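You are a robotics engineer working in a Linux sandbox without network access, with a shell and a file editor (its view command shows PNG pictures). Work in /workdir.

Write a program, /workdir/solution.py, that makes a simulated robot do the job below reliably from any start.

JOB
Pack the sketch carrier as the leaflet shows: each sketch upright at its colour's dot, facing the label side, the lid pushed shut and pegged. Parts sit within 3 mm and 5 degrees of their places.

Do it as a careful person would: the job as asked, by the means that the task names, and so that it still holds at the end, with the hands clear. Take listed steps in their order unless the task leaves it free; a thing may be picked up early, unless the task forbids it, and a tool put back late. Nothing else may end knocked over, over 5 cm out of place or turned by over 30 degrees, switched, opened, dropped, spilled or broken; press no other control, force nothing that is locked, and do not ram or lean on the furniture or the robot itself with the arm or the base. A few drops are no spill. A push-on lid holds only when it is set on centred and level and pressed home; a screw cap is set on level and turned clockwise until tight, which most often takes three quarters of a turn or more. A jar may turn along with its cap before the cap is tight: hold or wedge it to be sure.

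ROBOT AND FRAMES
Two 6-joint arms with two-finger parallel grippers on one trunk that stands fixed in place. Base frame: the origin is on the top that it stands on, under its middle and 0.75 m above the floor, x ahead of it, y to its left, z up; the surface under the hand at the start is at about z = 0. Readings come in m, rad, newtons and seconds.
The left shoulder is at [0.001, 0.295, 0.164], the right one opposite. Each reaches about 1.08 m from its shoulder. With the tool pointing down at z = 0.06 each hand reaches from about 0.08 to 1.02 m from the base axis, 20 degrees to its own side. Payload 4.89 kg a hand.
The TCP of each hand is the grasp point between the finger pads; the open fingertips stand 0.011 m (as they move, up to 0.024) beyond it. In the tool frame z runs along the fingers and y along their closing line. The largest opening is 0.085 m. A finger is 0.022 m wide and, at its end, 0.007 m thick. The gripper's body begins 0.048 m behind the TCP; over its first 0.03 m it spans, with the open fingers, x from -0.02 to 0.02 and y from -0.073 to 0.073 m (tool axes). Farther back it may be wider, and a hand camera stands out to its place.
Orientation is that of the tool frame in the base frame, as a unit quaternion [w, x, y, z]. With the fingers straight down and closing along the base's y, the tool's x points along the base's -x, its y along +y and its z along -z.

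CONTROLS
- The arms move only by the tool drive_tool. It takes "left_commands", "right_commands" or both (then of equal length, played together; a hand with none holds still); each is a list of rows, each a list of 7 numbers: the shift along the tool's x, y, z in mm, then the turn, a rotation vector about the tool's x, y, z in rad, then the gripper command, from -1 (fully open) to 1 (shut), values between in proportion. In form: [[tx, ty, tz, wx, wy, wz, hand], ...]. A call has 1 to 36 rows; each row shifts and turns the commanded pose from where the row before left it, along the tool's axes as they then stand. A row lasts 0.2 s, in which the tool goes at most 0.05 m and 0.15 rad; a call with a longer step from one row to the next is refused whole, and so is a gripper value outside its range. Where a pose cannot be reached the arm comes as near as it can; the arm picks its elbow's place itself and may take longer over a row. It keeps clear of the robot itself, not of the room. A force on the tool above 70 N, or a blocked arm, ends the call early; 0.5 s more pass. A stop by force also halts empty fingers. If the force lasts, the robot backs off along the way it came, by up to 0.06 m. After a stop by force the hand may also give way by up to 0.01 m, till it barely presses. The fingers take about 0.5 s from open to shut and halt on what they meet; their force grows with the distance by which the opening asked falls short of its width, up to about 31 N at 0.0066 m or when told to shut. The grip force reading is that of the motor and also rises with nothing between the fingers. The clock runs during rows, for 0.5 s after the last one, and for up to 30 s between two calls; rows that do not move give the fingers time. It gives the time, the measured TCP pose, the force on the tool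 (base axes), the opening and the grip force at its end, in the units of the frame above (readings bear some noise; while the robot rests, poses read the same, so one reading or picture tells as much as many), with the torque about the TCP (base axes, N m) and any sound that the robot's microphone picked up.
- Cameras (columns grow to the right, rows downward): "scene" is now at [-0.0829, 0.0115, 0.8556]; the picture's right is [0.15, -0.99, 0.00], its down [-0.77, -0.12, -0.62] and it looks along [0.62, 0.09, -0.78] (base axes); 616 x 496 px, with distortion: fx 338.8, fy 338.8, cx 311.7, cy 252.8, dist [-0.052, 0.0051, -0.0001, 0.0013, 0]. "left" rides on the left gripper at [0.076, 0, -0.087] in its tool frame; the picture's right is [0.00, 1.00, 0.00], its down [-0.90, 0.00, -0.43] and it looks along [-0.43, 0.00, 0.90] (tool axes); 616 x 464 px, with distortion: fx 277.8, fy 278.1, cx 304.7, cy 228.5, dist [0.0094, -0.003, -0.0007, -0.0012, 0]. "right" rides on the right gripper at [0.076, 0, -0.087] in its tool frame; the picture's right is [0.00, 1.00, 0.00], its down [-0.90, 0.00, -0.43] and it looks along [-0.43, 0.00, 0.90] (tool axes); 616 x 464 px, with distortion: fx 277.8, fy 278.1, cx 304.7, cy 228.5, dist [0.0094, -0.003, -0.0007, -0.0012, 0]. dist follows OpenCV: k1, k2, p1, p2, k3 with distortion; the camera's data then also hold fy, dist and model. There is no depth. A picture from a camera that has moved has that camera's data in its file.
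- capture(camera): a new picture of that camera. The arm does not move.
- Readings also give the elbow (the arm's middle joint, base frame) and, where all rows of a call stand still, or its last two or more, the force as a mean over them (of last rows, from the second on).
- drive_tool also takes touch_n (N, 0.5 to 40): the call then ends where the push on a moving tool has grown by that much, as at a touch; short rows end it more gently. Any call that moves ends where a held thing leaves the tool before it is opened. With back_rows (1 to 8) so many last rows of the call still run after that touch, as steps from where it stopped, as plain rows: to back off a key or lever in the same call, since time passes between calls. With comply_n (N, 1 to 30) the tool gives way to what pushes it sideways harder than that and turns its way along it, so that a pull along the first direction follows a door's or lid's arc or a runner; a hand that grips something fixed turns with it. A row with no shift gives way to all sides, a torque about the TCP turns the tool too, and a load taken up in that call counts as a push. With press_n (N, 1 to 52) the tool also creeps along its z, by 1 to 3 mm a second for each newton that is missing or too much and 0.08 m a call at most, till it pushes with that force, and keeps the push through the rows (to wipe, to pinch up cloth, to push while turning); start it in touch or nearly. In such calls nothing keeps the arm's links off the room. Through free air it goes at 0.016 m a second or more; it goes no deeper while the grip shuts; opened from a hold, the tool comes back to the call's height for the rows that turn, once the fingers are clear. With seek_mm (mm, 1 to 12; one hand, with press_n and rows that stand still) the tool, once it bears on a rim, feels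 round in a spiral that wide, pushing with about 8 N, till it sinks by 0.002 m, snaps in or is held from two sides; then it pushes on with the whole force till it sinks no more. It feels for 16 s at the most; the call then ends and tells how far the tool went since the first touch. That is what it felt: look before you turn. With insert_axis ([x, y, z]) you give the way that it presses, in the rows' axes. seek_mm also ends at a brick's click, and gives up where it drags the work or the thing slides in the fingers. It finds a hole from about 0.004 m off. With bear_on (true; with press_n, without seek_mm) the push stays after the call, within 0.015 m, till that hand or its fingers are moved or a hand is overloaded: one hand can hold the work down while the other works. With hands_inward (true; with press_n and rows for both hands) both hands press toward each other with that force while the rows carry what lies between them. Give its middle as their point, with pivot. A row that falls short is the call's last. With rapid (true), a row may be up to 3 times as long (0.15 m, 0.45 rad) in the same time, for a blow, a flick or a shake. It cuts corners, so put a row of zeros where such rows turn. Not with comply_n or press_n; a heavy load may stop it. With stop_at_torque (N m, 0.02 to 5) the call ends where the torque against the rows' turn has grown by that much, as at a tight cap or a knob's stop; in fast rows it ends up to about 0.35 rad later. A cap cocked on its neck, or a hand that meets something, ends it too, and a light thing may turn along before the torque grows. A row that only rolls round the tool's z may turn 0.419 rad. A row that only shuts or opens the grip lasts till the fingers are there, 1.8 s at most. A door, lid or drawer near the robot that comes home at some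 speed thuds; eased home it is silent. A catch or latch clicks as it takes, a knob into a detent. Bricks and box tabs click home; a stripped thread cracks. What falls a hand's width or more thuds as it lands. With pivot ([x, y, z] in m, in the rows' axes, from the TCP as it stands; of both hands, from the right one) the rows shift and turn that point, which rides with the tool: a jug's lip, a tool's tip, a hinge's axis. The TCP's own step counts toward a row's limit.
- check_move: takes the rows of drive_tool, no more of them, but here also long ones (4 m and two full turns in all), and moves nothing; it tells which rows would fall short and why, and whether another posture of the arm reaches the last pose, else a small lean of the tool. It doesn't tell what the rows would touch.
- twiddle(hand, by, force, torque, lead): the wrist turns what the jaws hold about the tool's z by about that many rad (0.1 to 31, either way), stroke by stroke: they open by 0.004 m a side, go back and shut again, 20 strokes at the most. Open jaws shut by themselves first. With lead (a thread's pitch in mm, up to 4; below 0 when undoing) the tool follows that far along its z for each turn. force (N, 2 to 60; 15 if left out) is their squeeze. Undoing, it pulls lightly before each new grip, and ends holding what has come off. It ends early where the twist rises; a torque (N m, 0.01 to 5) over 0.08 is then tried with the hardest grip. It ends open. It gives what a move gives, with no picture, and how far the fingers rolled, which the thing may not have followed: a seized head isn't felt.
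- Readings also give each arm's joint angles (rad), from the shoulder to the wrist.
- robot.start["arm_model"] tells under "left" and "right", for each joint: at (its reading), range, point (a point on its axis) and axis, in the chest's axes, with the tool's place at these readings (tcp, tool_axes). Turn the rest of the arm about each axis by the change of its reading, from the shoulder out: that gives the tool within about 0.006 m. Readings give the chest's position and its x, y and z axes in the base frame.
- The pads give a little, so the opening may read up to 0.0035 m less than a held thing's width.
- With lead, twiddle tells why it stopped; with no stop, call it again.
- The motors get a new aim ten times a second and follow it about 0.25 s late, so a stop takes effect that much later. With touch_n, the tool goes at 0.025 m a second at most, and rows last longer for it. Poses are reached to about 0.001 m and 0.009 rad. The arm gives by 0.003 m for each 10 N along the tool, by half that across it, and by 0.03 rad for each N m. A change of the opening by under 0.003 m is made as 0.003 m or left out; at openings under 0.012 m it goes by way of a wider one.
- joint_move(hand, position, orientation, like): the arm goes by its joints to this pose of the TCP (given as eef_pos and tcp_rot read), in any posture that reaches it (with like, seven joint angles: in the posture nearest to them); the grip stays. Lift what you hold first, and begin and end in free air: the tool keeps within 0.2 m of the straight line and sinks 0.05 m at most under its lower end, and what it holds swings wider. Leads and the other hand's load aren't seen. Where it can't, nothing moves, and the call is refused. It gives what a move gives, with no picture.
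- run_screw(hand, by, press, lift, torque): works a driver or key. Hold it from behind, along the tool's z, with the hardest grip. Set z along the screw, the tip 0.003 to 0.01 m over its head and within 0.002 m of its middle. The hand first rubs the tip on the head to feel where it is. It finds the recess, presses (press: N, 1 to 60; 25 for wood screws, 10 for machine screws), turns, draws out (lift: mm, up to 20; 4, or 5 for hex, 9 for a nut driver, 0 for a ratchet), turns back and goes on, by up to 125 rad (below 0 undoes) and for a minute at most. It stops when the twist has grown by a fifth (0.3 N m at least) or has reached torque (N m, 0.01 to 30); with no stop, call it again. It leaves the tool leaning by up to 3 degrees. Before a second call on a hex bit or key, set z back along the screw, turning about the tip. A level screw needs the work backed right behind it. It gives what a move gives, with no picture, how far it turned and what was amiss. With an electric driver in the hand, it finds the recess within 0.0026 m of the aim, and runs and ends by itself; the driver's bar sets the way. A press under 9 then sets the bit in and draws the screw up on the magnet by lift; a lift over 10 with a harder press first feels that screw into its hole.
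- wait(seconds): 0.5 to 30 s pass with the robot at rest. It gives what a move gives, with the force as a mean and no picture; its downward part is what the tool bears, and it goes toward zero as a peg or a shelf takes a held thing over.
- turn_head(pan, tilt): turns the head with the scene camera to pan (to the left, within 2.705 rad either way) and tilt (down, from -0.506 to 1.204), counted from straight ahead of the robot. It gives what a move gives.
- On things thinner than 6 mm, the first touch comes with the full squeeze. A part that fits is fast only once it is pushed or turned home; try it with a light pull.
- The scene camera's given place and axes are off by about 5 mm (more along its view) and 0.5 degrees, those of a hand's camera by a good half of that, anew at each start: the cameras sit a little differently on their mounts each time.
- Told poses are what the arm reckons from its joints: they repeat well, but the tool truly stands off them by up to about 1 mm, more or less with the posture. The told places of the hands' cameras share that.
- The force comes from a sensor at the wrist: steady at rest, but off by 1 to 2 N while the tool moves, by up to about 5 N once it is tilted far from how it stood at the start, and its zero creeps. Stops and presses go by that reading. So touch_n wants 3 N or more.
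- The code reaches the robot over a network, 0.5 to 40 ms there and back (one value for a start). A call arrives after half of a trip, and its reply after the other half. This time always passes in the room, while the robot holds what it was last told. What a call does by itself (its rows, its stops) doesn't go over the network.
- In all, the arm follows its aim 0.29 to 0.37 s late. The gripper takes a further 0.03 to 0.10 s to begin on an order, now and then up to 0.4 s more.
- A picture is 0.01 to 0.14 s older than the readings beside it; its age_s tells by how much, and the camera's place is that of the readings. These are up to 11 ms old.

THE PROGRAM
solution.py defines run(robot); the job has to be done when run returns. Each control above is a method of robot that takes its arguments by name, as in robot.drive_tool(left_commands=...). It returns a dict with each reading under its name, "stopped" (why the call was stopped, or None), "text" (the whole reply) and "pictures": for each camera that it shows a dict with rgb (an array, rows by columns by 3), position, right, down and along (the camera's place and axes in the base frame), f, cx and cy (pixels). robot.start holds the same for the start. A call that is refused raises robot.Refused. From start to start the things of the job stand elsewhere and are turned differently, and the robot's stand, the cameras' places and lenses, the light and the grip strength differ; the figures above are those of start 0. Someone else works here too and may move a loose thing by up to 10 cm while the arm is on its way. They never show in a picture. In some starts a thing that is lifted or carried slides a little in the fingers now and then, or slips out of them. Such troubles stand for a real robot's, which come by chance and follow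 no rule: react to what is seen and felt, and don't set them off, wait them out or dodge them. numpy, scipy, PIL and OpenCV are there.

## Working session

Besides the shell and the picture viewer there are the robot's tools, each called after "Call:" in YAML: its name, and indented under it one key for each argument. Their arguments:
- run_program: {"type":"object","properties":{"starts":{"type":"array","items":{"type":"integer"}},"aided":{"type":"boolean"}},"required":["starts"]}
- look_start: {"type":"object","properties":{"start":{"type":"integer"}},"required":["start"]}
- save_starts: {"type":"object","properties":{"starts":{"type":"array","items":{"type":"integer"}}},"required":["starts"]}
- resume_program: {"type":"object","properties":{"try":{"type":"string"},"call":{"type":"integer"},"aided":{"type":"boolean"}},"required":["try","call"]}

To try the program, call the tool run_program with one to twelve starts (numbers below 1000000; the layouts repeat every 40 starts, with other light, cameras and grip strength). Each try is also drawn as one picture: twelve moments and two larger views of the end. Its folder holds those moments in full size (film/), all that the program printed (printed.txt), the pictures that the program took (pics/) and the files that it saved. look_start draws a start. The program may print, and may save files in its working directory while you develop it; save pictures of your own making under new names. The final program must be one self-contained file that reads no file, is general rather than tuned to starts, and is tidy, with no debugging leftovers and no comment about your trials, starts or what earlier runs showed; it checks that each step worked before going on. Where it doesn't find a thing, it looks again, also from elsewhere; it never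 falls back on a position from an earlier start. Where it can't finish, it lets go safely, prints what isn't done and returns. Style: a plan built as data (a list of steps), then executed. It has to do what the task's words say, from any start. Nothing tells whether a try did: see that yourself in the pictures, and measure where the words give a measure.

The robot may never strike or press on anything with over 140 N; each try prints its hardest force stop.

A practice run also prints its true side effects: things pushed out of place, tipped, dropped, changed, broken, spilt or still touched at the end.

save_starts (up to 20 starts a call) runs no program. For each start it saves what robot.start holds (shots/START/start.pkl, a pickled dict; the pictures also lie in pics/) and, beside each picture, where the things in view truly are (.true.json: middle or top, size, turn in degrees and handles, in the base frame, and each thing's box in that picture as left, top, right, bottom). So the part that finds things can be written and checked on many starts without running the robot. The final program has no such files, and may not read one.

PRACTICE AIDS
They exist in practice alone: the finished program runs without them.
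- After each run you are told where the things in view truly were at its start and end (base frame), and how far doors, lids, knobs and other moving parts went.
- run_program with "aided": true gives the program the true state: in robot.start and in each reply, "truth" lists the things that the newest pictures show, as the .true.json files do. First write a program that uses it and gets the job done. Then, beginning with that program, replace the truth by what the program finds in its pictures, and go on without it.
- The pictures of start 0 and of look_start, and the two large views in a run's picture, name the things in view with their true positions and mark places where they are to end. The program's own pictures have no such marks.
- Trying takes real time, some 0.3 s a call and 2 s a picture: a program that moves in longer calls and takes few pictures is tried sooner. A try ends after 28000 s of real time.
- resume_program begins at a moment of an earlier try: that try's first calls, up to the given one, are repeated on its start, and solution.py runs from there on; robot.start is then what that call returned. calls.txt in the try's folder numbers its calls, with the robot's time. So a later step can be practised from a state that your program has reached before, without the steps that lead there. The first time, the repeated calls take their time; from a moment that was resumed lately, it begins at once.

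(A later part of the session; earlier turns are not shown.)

```bash
cd /workdir; ls; wc -l src/*.py; cat src/k_sketches.py
```

```text
dev
pics
runs
shots
solution.py
src
start0
  107 src/a_head.py
  165 src/b_view.py
  106 src/c_carrier.py
  276 src/d_sketch.py
   82 src/e_lid.py
   92 src/f_peg.py
   87 src/g_arm.py
  169 src/h_hand.py
   92 src/i_job.py
   66 src/j_room.py
  132 src/k_sketches.py
  297 src/l_fallen.py
  314 src/m_lidpeg.py
   46 src/n_plan.py
 2031 total


# ---------------------------------------------------------------- packing a sketch

SKETCH_GRIP = Pose([0, 0, SKETCH_HEIGHT / 2 + 0.005], pointing(-90))


def slot_of(name):
    """Where a sketch is to end, in the carrier's frame."""
    return Pose([COLOURS[name].slot, SLOT_Y, SEAT_Z + SKETCH_HEIGHT / 2])


def sketch_spots(job, name):
    """Rough places where a sketch may be, from ever more pictures."""
    def pictures():
        yield job.scene()
        job.left.park()
        job.right.park()
        yield job.scene()
        yield from job.overviews()

    for view in pictures():
        spots = [spot for spot in spot_sketch(view, name) if np.linalg.norm(spot - job.carrier.origin) < 0.55]
        yield from spots[:2]


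def beside(point, aside):
    return Pose(point + [aside, -0.03, 0], pointing(-90)).at_height(0.21)


def sight_standing(job, name, spots):
    """A close picture of a sketch that stands at one of the spots, and its pose with x toward the robot."""
    for near in spots:
        hand = job.use(job.hand_for(near))
        for aside in (-0.09, -0.14, -0.09):
            if not hand.reaches(beside(near, aside)):
                continue
            view = hand.look_from(beside(near, aside), opening=0.015)
            sketch = find_sketch(view, name, near)
            if sketch is not None and sketch.axes[2, 2] > 0.9:
                off, near = np.linalg.norm((sketch.origin - near)[:2]), sketch.origin
                if off < 0.03:
                    return view, sketch
    raise Unseen("it doesn't show")


def locate_standing(job, name):
    """The pose of a sketch that stands upright; its painted face is sought on both sides, and noted at first sight."""
    known = name in job.faces
    view, sketch = sight_standing(job, name, [job.stands[name].origin] if known else sketch_spots(job, name))
    faces = [face_image(side, sketch) for side in (view, job.hand_for(sketch.origin).look_from(beside(sketch.origin, 0.1)))]
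    painted = np.argmax([detail_of(face) for face in faces])
    sketch = sketch * flat_pose(0, 0, 180 * painted)
    if not known:
        job.faces[name], job.stands[name] = faces[painted], sketch
    if abs(sketch.axes[2, 0]) > 0.1 or face_likeness(faces[painted], job.faces[name]) < 0.5:
        raise Unseen("it doesn't stand upright")
    return sketch


def take_standing(job, name):
    sketch = locate_standing(job, name)
    plumb = about("z", sketch.yaw) @ about("x", np.degrees(np.arcsin(sketch.axes[2, 1])))
    grasp = Pose((sketch * SKETCH_GRIP).point(0.015 * UP), plumb @ SKETCH_GRIP.axes).backed(0.015)
    hand = job.use(job.hand_for(sketch.origin))
    hand.travel(grasp.backed(0.06), opening=0.04)
    hand.take(grasp, SKETCH_THICKNESS)
    hand.lift()
    return hand


def take_sketch(job, name):
    try:
        return take_standing(job, name)
    except Unseen:
        if name not in job.faces:
            raise
    return take_fallen(job, name)


def lower_into_slot(hand, seat):
    """Takes the held sketch past the high wall, then the rail, then the ribs; tells whether it got down.

    seat is the hand's pose with the sketch home.
    """
    def bottom_at(z, toward_rail=0.0):
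        return seat.shifted(seat.axes[:, 0] * toward_rail).raised(z - SEAT_Z)

    hand.move(bottom_at(RIM_Z + 0.012, 0.003), step=0.015)
    if hand.move(bottom_at(RAIL_Z + 0.005, 0.003), step=0.003, touch=4):
        return False
    hand.move(bottom_at(RAIL_Z + 0.005), step=0.002, still=1)
    if hand.move(bottom_at(0.096), step=0.002, touch=4):
        return False
    if not hand.move(bottom_at(SEAT_Z + 0.008), step=0.005, touch=7):
        hand.move(bottom_at(SEAT_Z - 0.004), step=0.002, touch=4)
    return hand.pose.origin[2] < seat.origin[2] + 0.014


def insert_sketch(job, hand, name):
    hover = slot_of(name).shifted([0, -0.010, 0.128]) * SKETCH_GRIP
    for across, along in [(0, 0), (0, 0.001), (0, -0.001), (0.001, 0), (-0.001, 0), (0, 0.002), (0, -0.002)]:
        view = job.watch_carrier(hand, hover)
        hand.check_grip()
        grip = held_sketch(view, hand.pose * SKETCH_GRIP.inverse()).inverse() * hand.pose
        if lower_into_slot(hand, job.carrier * slot_of(name).shifted([across, along, 0]) * grip):
            return hand.release(0.007, 0.04, -0.0012 * job.carrier.axes[:, 0])
        hand.move(hand.aim.at_height(Hand.TRAVEL_Z), step=0.015)
    raise Trouble("it doesn't go into its slot")


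def sketch_is_packed(job, hand, name):
    """Looks from beside the slot: from right above, a sketch that is wedged in it looks like one that is home."""
    try:
        view = job.watch_carrier(hand, Pose([COLOURS[name].slot - 0.055, 0, Hand.TRAVEL_Z], pointing(-90)))
    except Unseen:
        return False
    return edge_shows(view, job.carrier * slot_of(name))


def pack_sketch(job, name):
    if job.first_go(name) or not sketch_is_packed(job, job.use(job.left), name):
        try:
            hand = take_sketch(job, name)
            insert_sketch(job, hand, name)
        except Slip as slip:
            job.lost_at[name] = slip.place
            raise
        hand.move(hand.aim.raised(0.02), opening=0.06)
        if not sketch_is_packed(job, hand, name):
            raise Trouble("it isn't in its slot")
    job.packed.add(name)
```

```bash
cd /workdir; cat src/a_head.py src/b_view.py src/c_carrier.py src/d_sketch.py
```

```text
"""Packs six sketches into their carrier, slides the lid shut and pegs it."""
import contextlib
import itertools
from collections import namedtuple

import cv2
import numpy as np
from scipy.optimize import least_squares
from scipy.spatial.transform import Rotation

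# Sizes of the parts, in metres. Places on the carrier are in its own frame:
# the origin is under its middle, x points to the label, y to the rail with the dots.
BOARD_Z = 0.011
RIM_Z = 0.120
RAIL_Z = 0.1105
CARRIER_HALF = 0.076
DOT_Y = 0.0665
DOT_RADIUS = 0.0043
SLOT_Y = -0.0065
SEAT_Z = 0.017
HOLE_Y = 0.0655
SKETCH_LENGTH, SKETCH_HEIGHT, SKETCH_THICKNESS = 0.125, 0.090, 0.003
STAND_TOP_Z = 0.031

# A paint is a list of (lowest hue, highest hue, least saturation), hues in degrees.
# slot: place along the carrier; tint: log ratio of the dot's colour to that of the wood.
Colour = namedtuple("Colour", "slot tint paint")
COLOURS = {
    "pink": Colour(0.050, (0.12, -0.22, 0.41), [(315, 361, 0.22)]),
    "yellow": Colour(0.030, (0.14, 0.21, -0.52), [(39, 72, 0.64), (49, 72, 0.42)]),
    "blue": Colour(0.010, (-1.12, -0.29, 0.58), [(195, 235, 0.26)]),
    "green": Colour(-0.010, (-0.96, -0.12, -0.16), [(88, 165, 0.24)]),
    "orange": Colour(-0.030, (0.12, -0.33, -0.82), [(13, 26, 0.67), (14, 22.5, 0.5)]),
    "purple": Colour(-0.050, (-0.54, -0.71, 0.35), [(245, 312, 0.24)]),
}

UP = np.array([0.0, 0.0, 1.0])
FINGERS_DOWN = np.diag([-1.0, 1.0, -1.0])


# ---------------------------------------------------------------- geometry

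def about(axis, degrees):
    return Rotation.from_euler(axis, degrees, degrees=True).as_matrix()


def turned(vector):
    return Rotation.from_rotvec(vector).as_matrix()


def turn_of(matrix):
    return Rotation.from_matrix(matrix).as_rotvec()


def unit(vector):
    return vector / np.linalg.norm(vector, axis=-1, keepdims=True)


def wrapped(degrees):
    return (degrees + 180.0) % 360.0 - 180.0


def heading(vector):
    return np.degrees(np.arctan2(vector[1], vector[0]))


class Pose:
    """A frame: its origin and its axes (columns) in the parent frame."""

    def __init__(self, origin, axes=np.eye(3)):
        self.origin = np.array(origin, float)
        self.axes = np.array(axes, float)

    def __mul__(self, other):
        return Pose(self.point(other.origin), self.axes @ other.axes)

    def point(self, points):
        return np.asarray(points, float) @ self.axes.T + self.origin

    def inverse(self):
        return Pose(-self.origin @ self.axes, self.axes.T)

    def shifted(self, vector):
        return Pose(self.origin + vector, self.axes)

    def raised(self, height):
        return self.shifted(UP * height)

    def at_height(self, z):
        return self.raised(z - self.origin[2])

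    def backed(self, distance):
        return self * Pose(-UP * distance)

    def nudged(self, change):
        """Shifted and turned along and about its own axes."""
        return self * Pose(change[:3], turned(change[3:]))

    @property
    def yaw(self):
        return heading(self.axes[:, 0])


def flat_pose(x, y, yaw, z=0.0):
    return Pose([x, y, z], about("z", yaw))


# ---------------------------------------------------------------- pictures

class View:
    """A picture with its camera; mount corrects the camera's told pose and the arm's told height."""

    def __init__(self, picture, mount=np.zeros(7)):
        self.rgb = np.asarray(picture["rgb"], np.float32)
        self.softened = cv2.GaussianBlur(self.rgb, (0, 0), 0.7)
        axes = np.array([picture["right"], picture["down"], picture["along"]], float).T
        self.told = Pose(picture["position"], Rotation.from_matrix(axes).as_matrix())
        self.remount(mount)
        self.focal = np.array([picture["f"], picture.get("fy", picture["f"])])
        self.centre = np.array([picture["cx"], picture["cy"]])
        self.dist = np.array(picture.get("dist", np.zeros(5)), float)

    def remount(self, mount):
        self.pose = self.told.nudged(mount[:6]).raised(mount[6])

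    def project(self, points):
        local = self.pose.inverse().point(points)
        depth = np.maximum(local[..., 2], 1e-3)
        x, y = np.clip(local[..., 0] / depth, -3, 3), np.clip(local[..., 1] / depth, -3, 3)
        k1, k2, p1, p2, k3 = self.dist
        r = x * x + y * y
        gain = 1 + r * (k1 + r * (k2 + r * k3))
        bent = np.stack([x * gain + 2 * p1 * x * y + p2 * (r + 2 * x * x),
                         y * gain + 2 * p2 * x * y + p1 * (r + 2 * y * y)], -1)
        return bent * self.focal + self.centre

    def rays(self, pixels):
        bent = (np.asarray(pixels, float).reshape(-1, 1, 2) - self.centre) / self.focal
        straight = cv2.undistortPoints(bent, np.eye(3), self.dist).reshape(-1, 2)
        return unit(np.c_[straight, np.ones(len(straight))]) @ self.pose.axes.T

    def onto(self, pixels, z):
        """Where the pixels' rays meet the level plane at height z."""
        rays = self.rays(pixels)
        reach = (z - self.pose.origin[2]) / np.minimum(rays[:, 2], -1e-3)
        return self.pose.origin + rays * reach[:, None]

    def inside(self, pixels, margin=2):
        size = np.array(self.rgb.shape[1::-1])
        return np.all((pixels >= margin) & (pixels <= size - 1 - margin), -1)

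    def sample(self, pixels, image=None):
        """Values at a two-dimensional array of pixel places."""
        return cv2.remap(self.rgb if image is None else image, pixels.astype(np.float32), None, cv2.INTER_LINEAR)

    def patch(self, frame, half_x, half_y, step, image=None):
        """The picture laid onto a frame's x-y plane, and the point that each cell shows."""
        xs, ys = np.arange(-half_x, half_x + step / 2, step), np.arange(-half_y, half_y + step / 2, step)
        grid = np.meshgrid(xs, ys)
        points = frame.point(np.stack([*grid, np.zeros_like(grid[0])], -1))
        return self.sample(self.project(points), image), points

    def painted(self, paint):
        """Which pixels have one of a paint's colours."""
        hue, saturation, value = cv2.split(cv2.cvtColor(self.softened, cv2.COLOR_RGB2HSV))
        return np.any([(hue >= low) & (hue <= high) & (saturation >= least) for low, high, least in paint], 0) & (value > 35)


def logged(rgb):
    return np.log(np.asarray(rgb, np.float32) + 8)


def ring(inner, outer):
    span = np.arange(-int(outer), int(outer) + 1)
    distance = np.hypot(*np.meshgrid(span, span))
    kernel = ((distance >= inner) & (distance <= outer)).astype(np.float32)
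    return kernel / kernel.sum()


def peaks(score, least, count, spacing=5):
    """Rows and columns of the highest local maxima."""
    top = (score >= cv2.dilate(score, np.ones((spacing, spacing)))) & (score > least)
    places = np.argwhere(top)
    return places[np.argsort(-score[top])[:count]]


def blobs(mask, least, bridge=3):
    """The convex outline and the pixel count of each patch of a mask, the largest first."""
    joined = cv2.morphologyEx(mask.astype(np.uint8), cv2.MORPH_CLOSE, np.ones((bridge, bridge)))
    joined = cv2.morphologyEx(joined, cv2.MORPH_OPEN, np.ones((2, 2)), anchor=(0, 0))
    contours, _ = cv2.findContours(joined, cv2.RETR_EXTERNAL, cv2.CHAIN_APPROX_SIMPLE)
    found = [(cv2.convexHull(contour)[:, 0].astype(np.float32), cv2.contourArea(contour)) for contour in contours]
    return sorted((blob for blob in found if blob[1] >= least), key=lambda blob: -blob[1])


def largest_quad(outline):
    corners = cv2.approxPolyDP(outline, 0.006 * cv2.arcLength(outline, True), True)[:, 0]
    quads = [np.array(quad) for quad in itertools.combinations(corners, 4)]
    return max(quads, key=cv2.contourArea) if quads else None


def rectangle_poses(view, quad, half_x, half_y):
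    """The poses in which a rectangle would look like the quad."""
    model = np.array([[-half_x, -half_y, 0], [half_x, -half_y, 0], [half_x, half_y, 0], [-half_x, half_y, 0]])
    rays = view.rays(quad) @ view.pose.axes
    poses = []
    for first in (0, 1):
        seen = np.roll(rays[:, :2] / rays[:, 2:], first, 0)
        _, turns, shifts, _ = cv2.solvePnPGeneric(model, seen, np.eye(3), None, flags=cv2.SOLVEPNP_IPPE)
        for turn, shift in zip(turns, shifts):
            if np.isfinite(turn).all() and np.isfinite(shift).all():
                pose = view.pose * Pose(shift.ravel(), turned(turn.ravel()))
                poses.append((np.abs(view.project(pose.point(model)) - np.roll(quad, first, 0)).max(), pose))
    return sorted(poses, key=lambda entry: entry[0])


def box_edges(half, eye, spacing, centre=(0, 0, 0)):
    """Points on those edges of a box that show from eye, and the edges' directions; all in its frame."""
    half, eye = np.array(half), eye - centre
    points, directions = [], []
    for along in range(3):
        across = [axis for axis in range(3) if axis != along]
        count = int(2 * half[along] / spacing)
        for signs in itertools.product((-1, 1), repeat=2):
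            if count >= 2 and np.any(eye[across] * signs > half[across]):
                edge = np.zeros((count, 3))
                edge[:, across] = half[across] * signs
                edge[:, along] = ((np.arange(count) + 0.5) * 2 / count - 1) * half[along]
                points.append(edge + centre)
                directions.append(np.tile(np.eye(3)[along], (count, 1)))
    return np.concatenate(points), np.concatenate(directions)


def edge_strengths(view, pose, edges, offsets):
    """How sharply the picture changes across each edge point, at offsets (pixels) to either side."""
    points, directions = edges
    at = view.project(pose.point(points))
    along = unit(view.project(pose.point(points + 0.001 * directions)) - at + 1e-9)
    across = along[:, ::-1] * [1, -1]
    places = at[:, None] + across[:, None] * offsets[:, None]
    change = sum(view.sample(places + (slide * along + 0.7 * across)[:, None])
                 - view.sample(places + (slide * along - 0.7 * across)[:, None]) for slide in (-1.2, 0, 1.2))
    return at, across, np.linalg.norm(change, axis=2) / 3 * view.inside(at, 4)[:, None]


def fit_edges(view, pose, edges_from, freedom, reaches=(4, 2.5, 1.5), faint=12.0):
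    """Moves a pose till its model's edges lie on the picture's; also tells what share of them shows.

    freedom is how far the pose may be off along and about its own axes.
    """
    freedom = np.array(freedom, float)
    for reach in reaches:
        edges = edges_from(pose.inverse().point(view.pose.origin))
        offsets = np.arange(-reach - 0.5, reach + 0.6, 0.5)
        at, across, strength = edge_strengths(view, pose, edges, offsets)
        left, middle, right = strength[:, :-2], strength[:, 1:-1], strength[:, 2:]
        ridge = np.minimum(middle / faint, 1 + middle / faint / 20) * (middle >= left) * (middle >= right)
        best = (np.arange(len(at)), np.argmax(ridge * np.exp(-0.5 * (offsets[1:-1] / reach) ** 2), 1))
        bend = np.minimum(left[best] - 2 * middle[best] + right[best], -1e-6)
        found = offsets[1:-1][best[1]] + np.clip(0.25 * (left[best] - right[best]) / bend, -0.5, 0.5)
        weight = np.minimum(ridge[best], 1) ** 2

        def misses(change):
            moved = view.project(pose.nudged(change * freedom).point(edges[0])) - at
            return np.r_[weight * (np.sum(moved * across, 1) - found), 0.3 * change]

        pose = pose.nudged(least_squares(misses, np.zeros(6), loss="cauchy", f_scale=0.2 * reach, max_nfev=12).x * freedom)
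    strength = edge_strengths(view, pose, edges, np.array([-1.5, 0, 1.5]))[2]
    sharp = strength[:, 1] - np.minimum(strength[:, 0], strength[:, 2])
    return pose, np.mean(np.clip(2 * sharp / faint, 0, 1) * (strength[:, 1] >= 0.8 * strength.max(1)))


# ---------------------------------------------------------------- finding the carrier

def dot_place(name):
    return np.array([COLOURS[name].slot, DOT_Y, RAIL_Z])


def dot_row(view, middle, reach):
    """The carrier's rough pose, from the best row of coloured dots within reach of middle."""
    step = 0.001
    image, points = view.patch(Pose([middle[0], middle[1], RAIL_Z]), reach, reach, step)
    image = logged(image)
    contrast = cv2.filter2D(image, -1, ring(0, 2.5)) - cv2.filter2D(image, -1, ring(5.5, 7.5))
    scores, spots = {}, {}
    for name, colour in COLOURS.items():
        tint = np.array(colour.tint, np.float32)
        amount = contrast @ tint / (tint @ tint)
        rest = np.linalg.norm(contrast - amount[..., None] * tint, axis=2) / np.linalg.norm(tint)
        match = np.minimum(amount, 1) - rest
        spots[name] = [points[tuple(place)] for place in peaks(match, 0.15, 12)]
        scores[name] = np.clip(cv2.dilate(match, np.ones((3, 3))) / 0.5, 0, 1)
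    best, best_score = None, 2.6
    for first, second in itertools.combinations(COLOURS, 2):
        apart = COLOURS[first].slot - COLOURS[second].slot
        for a, b in itertools.product(spots[first], spots[second]):
            if abs(np.linalg.norm(a - b) - apart) > 0.0015 + 0.03 * apart:
                continue
            axes = about("z", heading(a - b))
            pose = Pose((a + b - axes @ (dot_place(first) + dot_place(second))) / 2, axes)
            cells = np.round((pose.point([dot_place(name) for name in COLOURS]) - points[0, 0]) / step).astype(int)
            if cells[:, :2].min() < 0 or cells[:, :2].max() >= len(image):
                continue
            score = sum(scores[name][cell[1], cell[0]] for name, cell in zip(COLOURS, cells)) + apart
            if score > best_score:
                best, best_score = pose, score
    return best


def disc_centre(view, frame, radius, tint):
    """The middle of a disc of the given tint near the frame's origin, or None if it is not whole."""
    step = 0.00025
    image, points = view.patch(frame, radius + 0.005, radius + 0.005, step)
    centre = frame.origin
    for _ in range(4):
        distance = np.linalg.norm(points - centre, axis=2)
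        around = np.median(image[(distance > radius + 0.0012) & (distance < radius + 0.0028)], 0)
        within = np.median(image[distance < radius * 0.6], 0)
        change, seen = within - around, logged(within) - logged(around)
        if np.linalg.norm(change) < 12 or unit(seen) @ unit(np.array(tint)) < 0.7:
            return None
        share = (image - around) @ change / (change @ change)
        stray = np.linalg.norm(image - around - share[..., None] * change, axis=2) / np.linalg.norm(change)
        weight = np.clip((share - 0.3) / 0.4, 0, 1) * (distance < radius + 0.0012) * (stray < 0.6)
        if weight.sum() < 10:
            return None
        centre = np.tensordot(weight, points, 2) / weight.sum()
        if np.linalg.norm(centre - frame.origin) > 0.003:
            return None
    size = np.sqrt(weight.sum() / np.pi) * step
    return centre if abs(size / radius - 1) < 0.12 else None


def dot_pixels(view, rough):
    """The pixel at the middle of each dot that shows whole."""
    found = {}
    for name, colour in COLOURS.items():
        centre = disc_centre(view, rough * Pose(dot_place(name)), DOT_RADIUS, colour.tint)
< truncated lines 339-378 >
...ercentile(np.abs(fit.fun[7:]), 90)
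# ---------------------------------------------------------------- finding the sketches
# A sketch's frame has its origin in its middle, x out of the painted face and z to the picture's top.

SKETCH_HALF = np.array([SKETCH_THICKNESS, SKETCH_LENGTH, SKETCH_HEIGHT]) / 2
FACE_CELL, FACE_ROWS = 0.002, 30
PLAIN = 0.045


def lowest_z(sketch):
    return sketch.origin[2] - np.abs(sketch.axes[2]) @ SKETCH_HALF


def sketch_edges(eye):
    return box_edges(SKETCH_HALF, eye, 0.005)


def edges_above_stand(eye):
    points, directions = sketch_edges(eye)
    shown = (np.abs(points[:, 1]) > 0.042) | (points[:, 2] > 0)
    return points[shown], directions[shown]


def sketch_quads(view, name, bridge):
    for outline, area in blobs(view.painted(COLOURS[name].paint), 120, bridge)[:30]:
        quad = largest_quad(outline)
        if quad is not None and cv2.contourArea(quad) > 0.75 * area and area > 0.5 * cv2.contourArea(outline):
            yield quad


def facing_camera(view, origin, normal, top):
    normal = normal * np.sign(normal @ (view.pose.origin - origin))
    return Pose(origin, np.c_[normal, np.cross(top, normal), top])


def loose_guesses(view, quad):
    """The poses, in any attitude near the table, in which a sketch would fill the quad."""
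    size = cv2.arcLength(quad, True) / 4
    for miss, face in rectangle_poses(view, quad, SKETCH_HALF[1], SKETCH_HALF[2])[:3]:
        distance = np.linalg.norm(face.origin - view.pose.origin)
        if miss < 1.5 + 0.1 * size and abs(face.origin[2] - 0.06) < 0.07 + 0.12 * distance:
            yield facing_camera(view, face.origin, face.axes[:, 2], face.axes[:, 1] * np.sign(face.axes[2, 1] + 1e-9))


def standing_guesses(view, quad):
    """The poses of a sketch that stands on the board with a side of the quad as its top edge."""
    corners = view.onto(quad, BOARD_Z + SKETCH_HEIGHT)
    for a, b in zip(corners, np.roll(corners, 1, 0)):
        if abs(np.linalg.norm(a - b) - SKETCH_LENGTH) < 0.025:
            pose = facing_camera(view, (a + b) / 2 - UP * SKETCH_HALF[2], unit(np.cross(a - b, UP)), UP)
            if pose.axes[:, 0] @ (corners.mean(0) - a) > 0:
                yield pose


def lying_guesses(view, quad):
    """The poses of a sketch that lies on the board with a side of the quad as a long edge."""
    corners = view.onto(quad, BOARD_Z)
    for first in (0, 1):
        along = unit(corners[first] - corners[first + 1] + corners[first - 1] - corners[first - 2])
        yield facing_camera(view, corners.mean(0), UP, np.cross(along, UP))


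def corner_miss(view, quad, sketch):
    """How far a sketch's corners would show from the quad's, as a share of the quad's size."""
    corners = view.project(sketch.point(SKETCH_HALF * [[0, y, z] for y in (-1, 1) for z in (-1, 1)]))
    return np.linalg.norm(corners[:, None] - quad, axis=2).min(1).mean() / (cv2.arcLength(quad, True) / 4)


def spot_sketch(view, name):
    """Rough places of the patches in a picture from afar that could be this sketch, the likeliest first."""
    spots = []
    for quad in sketch_quads(view, name, 5):
        guesses = [*standing_guesses(view, quad), *lying_guesses(view, quad)]
        misses = [corner_miss(view, quad, guess) - 0.05 * guess.axes[2, 2] for guess in guesses]
        spots.append((min(misses), guesses[np.argmin(misses)].origin))
    return [place for miss, place in sorted(spots, key=lambda spot: spot[0]) if miss < 0.3]


def find_sketch(view, name, near):
    """The pose of a sketch that shows from close by, x toward the camera; or None."""
    starts = []
    for quad in itertools.chain(sketch_quads(view, name, 5), sketch_quads(view, name, 17)):
        starts += [(pose, edges_above_stand, [0.005, 0.005, 0, 0, 0.03, 0.05], 0.12)
                   for pose in standing_guesses(view, quad)]
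        starts += [(pose, sketch_edges, [0.005] * 3 + [0.1] * 3, 0.0) for pose in loose_guesses(view, quad)]
    mask = view.painted(COLOURS[name].paint).astype(np.float32)
    best, best_score = None, 0.62
    for guess, edges, freedom, credit in starts:
        if np.linalg.norm(guess.origin - near) > 0.16:
            continue
        for depth in (0, -SKETCH_THICKNESS):
            pose, share = fit_edges(view, guess.nudged([depth, 0, 0, 0, 0, 0]), edges, freedom, (7, 4, 2.5, 1.5))
            cover = view.sample(view.project(face_points(view, pose)), mask).mean()
            if share + credit > best_score and lowest_z(pose) > -0.008 and cover > 0.3:
                best, best_score = pose, share + credit
    return best


def face_points(view, sketch):
    """A grid of points on the face that the camera sees, the frame's top first."""
    side = np.sign(sketch.inverse().point(view.pose.origin)[0])
    across, down = np.meshgrid(np.arange(-29, 30) * FACE_CELL, np.arange(-21, 22) * FACE_CELL)
    return sketch.point(np.stack([np.full_like(down, side * SKETCH_HALF[0]), side * across, -down], -1))


def face_image(view, sketch):
    """The face that the camera sees, as far down as a stand leaves it free."""
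    return logged(view.sample(view.project(face_points(view, sketch)[:FACE_ROWS]), view.softened))


def detail_of(face):
    """How busy a face is; a sketch's back stays under PLAIN."""
    detail = cv2.GaussianBlur(face, (0, 0), 1) - cv2.GaussianBlur(face, (0, 0), 4)
    return np.percentile(np.abs(detail).max(2), 80)


def relief(image, blur):
    """An image without its finest grain and its broad shading."""
    return cv2.GaussianBlur(image, (0, 0), blur) - cv2.GaussianBlur(image, (0, 0), 5 * blur)


def face_guesses(view, face, middle, reach):
    """The level poses within reach of middle in which the picture is most like a painted face."""
    wanted, matches = relief(face, 1.6)[4:-2:2, 4:-4:2], []
    for yaw, z in itertools.product(range(0, 360, 10), (0.022, RIM_Z)):
        frame = Pose(middle, about("z", yaw) @ about("x", 180)).at_height(z)
        patch, points = view.patch(frame, reach + 0.06, reach + 0.06, 2 * FACE_CELL, view.softened)
        _, likeness, _, (column, row) = cv2.minMaxLoc(cv2.matchTemplate(relief(logged(patch), 0.8), wanted, cv2.TM_CCOEFF_NORMED))
        origin = points[row, column] + frame.axes @ [25 * FACE_CELL, 17 * FACE_CELL, 0]
        matches.append((likeness, facing_camera(view, origin, UP, -frame.axes[:, 1])))
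    return [pose for _, pose in sorted(matches, key=lambda match: -match[0])[:4]]


def face_pattern(image, face, blur):
    """An image's relief as a unit vector, cut off where it is far stronger than that of the painted face."""
    values = np.tanh(relief(image, blur) / (1.5 * relief(face, blur).std())).ravel()
    return values / (np.linalg.norm(values) + 1e-6)


def face_likeness(image, face):
    return face_pattern(image, face, 1.2) @ face_pattern(face, face, 1.2)


def fit_face(view, face, guess, freedom):
    """Moves a pose till the picture shows the painted face there; also tells how alike the two are (1 at best)."""
    for blur in (3, 1.5, 0.8):
        wanted = face_pattern(face, face, blur)

        def misses(change):
            seen = face_image(view, guess.nudged((change - 1) * freedom))
            return np.r_[face_pattern(seen, face, blur) - wanted, 0.01 * (change - 1)]

        fit = least_squares(misses, np.ones(6), diff_step=0.05, max_nfev=8)
        guess = guess.nudged((fit.x - 1) * freedom)
    return guess, 1 - fit.cost


def ways_up(sketch):
    return [sketch, sketch * Pose(np.zeros(3), about("x", 180))]


def fit_painted_side(view, face, guess):
    """The pose of a sketch whose painted face shows, whichever way up the guess has it, and how sure that is."""
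    freedom = np.array([0.02, 0.004, 0.004, 0.08, 0.15, 0.15])
    pose, likeness = max((fit_face(view, face, way, freedom) for way in ways_up(guess)), key=lambda fit: fit[1])
    pose, share = fit_edges(view, pose, sketch_edges, [0.003] * 3 + [0.05] * 3)
    return pose, min(likeness, (likeness + share) / 2)


def fit_plain_side(view, name, guess):
    """The pose of a sketch whose back shows, and how sure that is."""
    pose, share = fit_edges(view, guess.nudged([-SKETCH_HALF[0], 0, 0, 0, 0, 0]), sketch_edges, [0.005] * 3 + [0.1] * 3, (7, 4, 2.5, 1.5))
    cover = view.sample(view.project(face_points(view, pose)), view.painted(COLOURS[name].paint).astype(np.float32)).mean()
    return pose * flat_pose(0, 0, 180), share * cover * (detail_of(face_image(view, pose)) < 1.5 * PLAIN)


def find_fallen(view, name, face, near, reach, guesses=()):
    """The pose of a sketch that lies or leans within reach of a point, and how sure that is; its top is open if its back shows."""
    guesses = [*guesses, *face_guesses(view, face, near, reach)]
    for quad in itertools.chain(sketch_quads(view, name, 5), sketch_quads(view, name, 17)):
        guesses += loose_guesses(view, quad)
    fits = [(None, 0.0)]
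    for guess in guesses:
        if np.linalg.norm((guess.origin - near)[:2]) < 1.5 * reach:
            guess = facing_camera(view, guess.origin, guess.axes[:, 0], guess.axes[:, 2])
            fits += [fit_plain_side(view, name, guess)]
            fits += [fit_painted_side(view, face, guess)] if detail_of(face_image(view, guess)) > PLAIN else []
    return max((fit for fit in fits if fit[0] is None or -0.01 < lowest_z(fit[0]) < RIM_Z + 0.03), key=lambda fit: fit[1])


def find_in_carrier(views, name, carrier):
    """The pose of a sketch that stands or is wedged in the carrier, and how sure that is; its upper edges show in its colour from all sides.

    The search begins at the ways in which it can come to rest, and goes on round the best poses so far.
    """
    distances = [cv2.distanceTransform(np.uint8(~view.painted(COLOURS[name].paint)), cv2.DIST_L2, 3) for view in views]
    border = np.unique(box_edges(SKETCH_HALF * [0, 1, 1], np.array([1, 0, 0]), 0.008)[0].round(5), axis=0)
    outward = np.sign(border) * (np.abs(border) > SKETCH_HALF - 0.001)

    def painted(points, blur):
        return np.mean([np.exp(-view.sample(view.project(carrier.point(points)), image) / blur) for view, image in zip(views, distances)], 0)

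    def merits(values, blur):
        axes = about("ZYX", values[:, 3:]).transpose(0, 2, 1)
        points, normals = border @ axes + values[:, None, :3], outward @ axes
        gain = painted(points - 0.001 * normals, blur) - 0.6 * painted(points + 0.002 * (1 + blur) * normals, blur) - 0.3
        upper = (points[..., 2] > 0.1) & (normals[..., 2] > -0.3)
        in_wall = np.maximum(np.abs(points[..., :2] - [0, SLOT_Y]).max(2) - 0.074, 0) * (points[..., 2] < RAIL_Z)
        off_floor = np.minimum(np.abs(points[..., 2].min(1) - SEAT_Z), 0.015)
        return np.where(upper, gain, 0.5 * np.maximum(gain, 0)).sum(1) - 50 * in_wall.sum(1) - 100 * off_floor

    rests = [(-0.01, 0.127, 45), (-0.01, 0.127, -45), (-0.02, 0.076, 90), (0.005, 0.076, 90), (SLOT_Y, 0.062, 0)]
    values = np.array([(x / 100, y, z, yaw, lean, roll) for (y, z, roll), x, yaw, lean
                       in itertools.product(rests, range(-6, 7), (-20, 0, 20), range(-40, 41, 10))])
    chance = np.random.default_rng(0)
    for scale in np.geomspace(1, 0.08, 18):
        best = values[np.argsort(-merits(values, 1 + 4 * scale))[:40]]
        values = np.r_[best, np.repeat(best, 40, 0) + scale * chance.normal(size=(1600, 6)) * [0.005, 0.006, 0.005, 6, 6, 6]]
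    return carrier * Pose(best[0, :3], about("ZYX", best[0, 3:])), merits(best[:1], 1.3)[0] / 10


def find_held(view, face, guess):
    """The pose of a sketch near a guess and in its plane, if its painted face shows; or None."""
    guess = facing_camera(view, guess.origin, guess.axes[:, 0], guess.axes[:, 2])
    starts = [guess.nudged([0, y, z, turn, 0, 0]) for y, z, turn in [(0, 0, 0), *np.r_[np.eye(3), -np.eye(3)] * [0.008, 0.008, 0.17]]]
    fits = [fit_edges(view, start, sketch_edges, [0.0005, 0.005, 0.005, 0.1, 0, 0], (7, 4, 2.5, 1.5)) for start in starts]
    pose, share = max(fits, key=lambda fit: fit[1])
    likeness = [face_likeness(face_image(view, way), face) for way in ways_up(pose)]
    return ways_up(pose)[np.argmax(likeness)] if share > 0.35 and max(likeness) > max(0.5, min(likeness) + 0.2) else None


def edge_shows(view, sketch):
    """Whether a thin strip, unlike any blend of what is beside it, shows where a sketch in this pose would have its top edge."""
    image = view.patch(sketch * Pose([0, 0.015, SKETCH_HALF[2]]), 0.006, 0.035, 0.0005)[0]
    left, middle, right = (image[:, first:first + 9] for first in (0, 8, 16))
    contrast = np.linalg.norm(middle - np.linspace(left, right, 21), axis=3).min(0)
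    return np.mean(contrast.max(1) > 30) > 0.8


def strip_steps(view, pixel, half_width, kind):
    """Rows near a pixel where a strip down the picture begins (1), ends (-1) or changes (0), and how clearly."""
    rows = np.arange(-32, 32.1, 0.25)
    places = np.stack(np.meshgrid(pixel[0] + np.arange(-12, 12.1, 0.5), pixel[1] + rows), -1)
    image = cv2.GaussianBlur(logged(view.sample(places)), (0, 0), sigmaX=1, sigmaY=2)
    middle, *sides = (image[:, 17 + aside:32 + aside] for aside in (0, -2 * half_width, 2 * half_width))
    if kind == 0:
        change = np.linalg.norm(middle[12:] - middle[:-12], axis=2) - np.minimum(*(np.linalg.norm(side[12:] - side[:-12], axis=2) for side in sides))
    else:
        shows = np.minimum(*(np.linalg.norm(middle - side, axis=2) for side in sides))
        change = kind * (shows[12:] - shows[:-12]) - np.minimum(shows[12:], shows[:-12]) / 2
    change = change.max(1, keepdims=True)
    return [(pixel[1] + rows[row + 6], change[row, 0]) for row, _ in peaks(change, 0.03, 4, 15)]


def held_sketch(view, expected):
    """The pose of a sketch between the fingers, which may have slid or turned in its own plane.

    The hand's camera looks along it; three of its corners show as steps in a strip down the picture.
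    """
    side = np.sign(expected.inverse().point(view.pose.origin)[1])
    corners = SKETCH_HALF * [[0, side, -1], [0, side, 1], [0, -side, 1]]
    pixels = view.project(expected.point(corners))
    at_grip = Pose([0, 0, SKETCH_HALF[2] - 0.008])

    def moved(values):
        return expected * at_grip.nudged(np.r_[0, values * [0.0015, 0.004, 0.012], 0, 0]) * at_grip.inverse()

    slopes = np.array([view.project(moved(values).point(corners))[:, 1] - pixels[:, 1] for values in np.eye(3)]).T
    steps = [strip_steps(view, *corner) + [(np.nan, 0.0)] for corner in zip(pixels, (4, 7, 4), (1, 0, -1))]
    fits = []
    for choice in itertools.product(*steps):
        rows, clearness = np.array(choice).T
        seen = np.isfinite(rows)
        terms, wanted = np.r_[slopes[seen] / 0.6, np.eye(3)], np.r_[(rows - pixels[:, 1])[seen] / 0.6, np.zeros(3)]
        values = np.linalg.lstsq(terms, wanted, rcond=None)[0]
        fits.append((np.sum(4 * np.tanh(clearness / 0.15)) - np.log1p((terms @ values - wanted) ** 2).sum(), values))
    return moved(max(fits, key=lambda fit: fit[0])[1])
```

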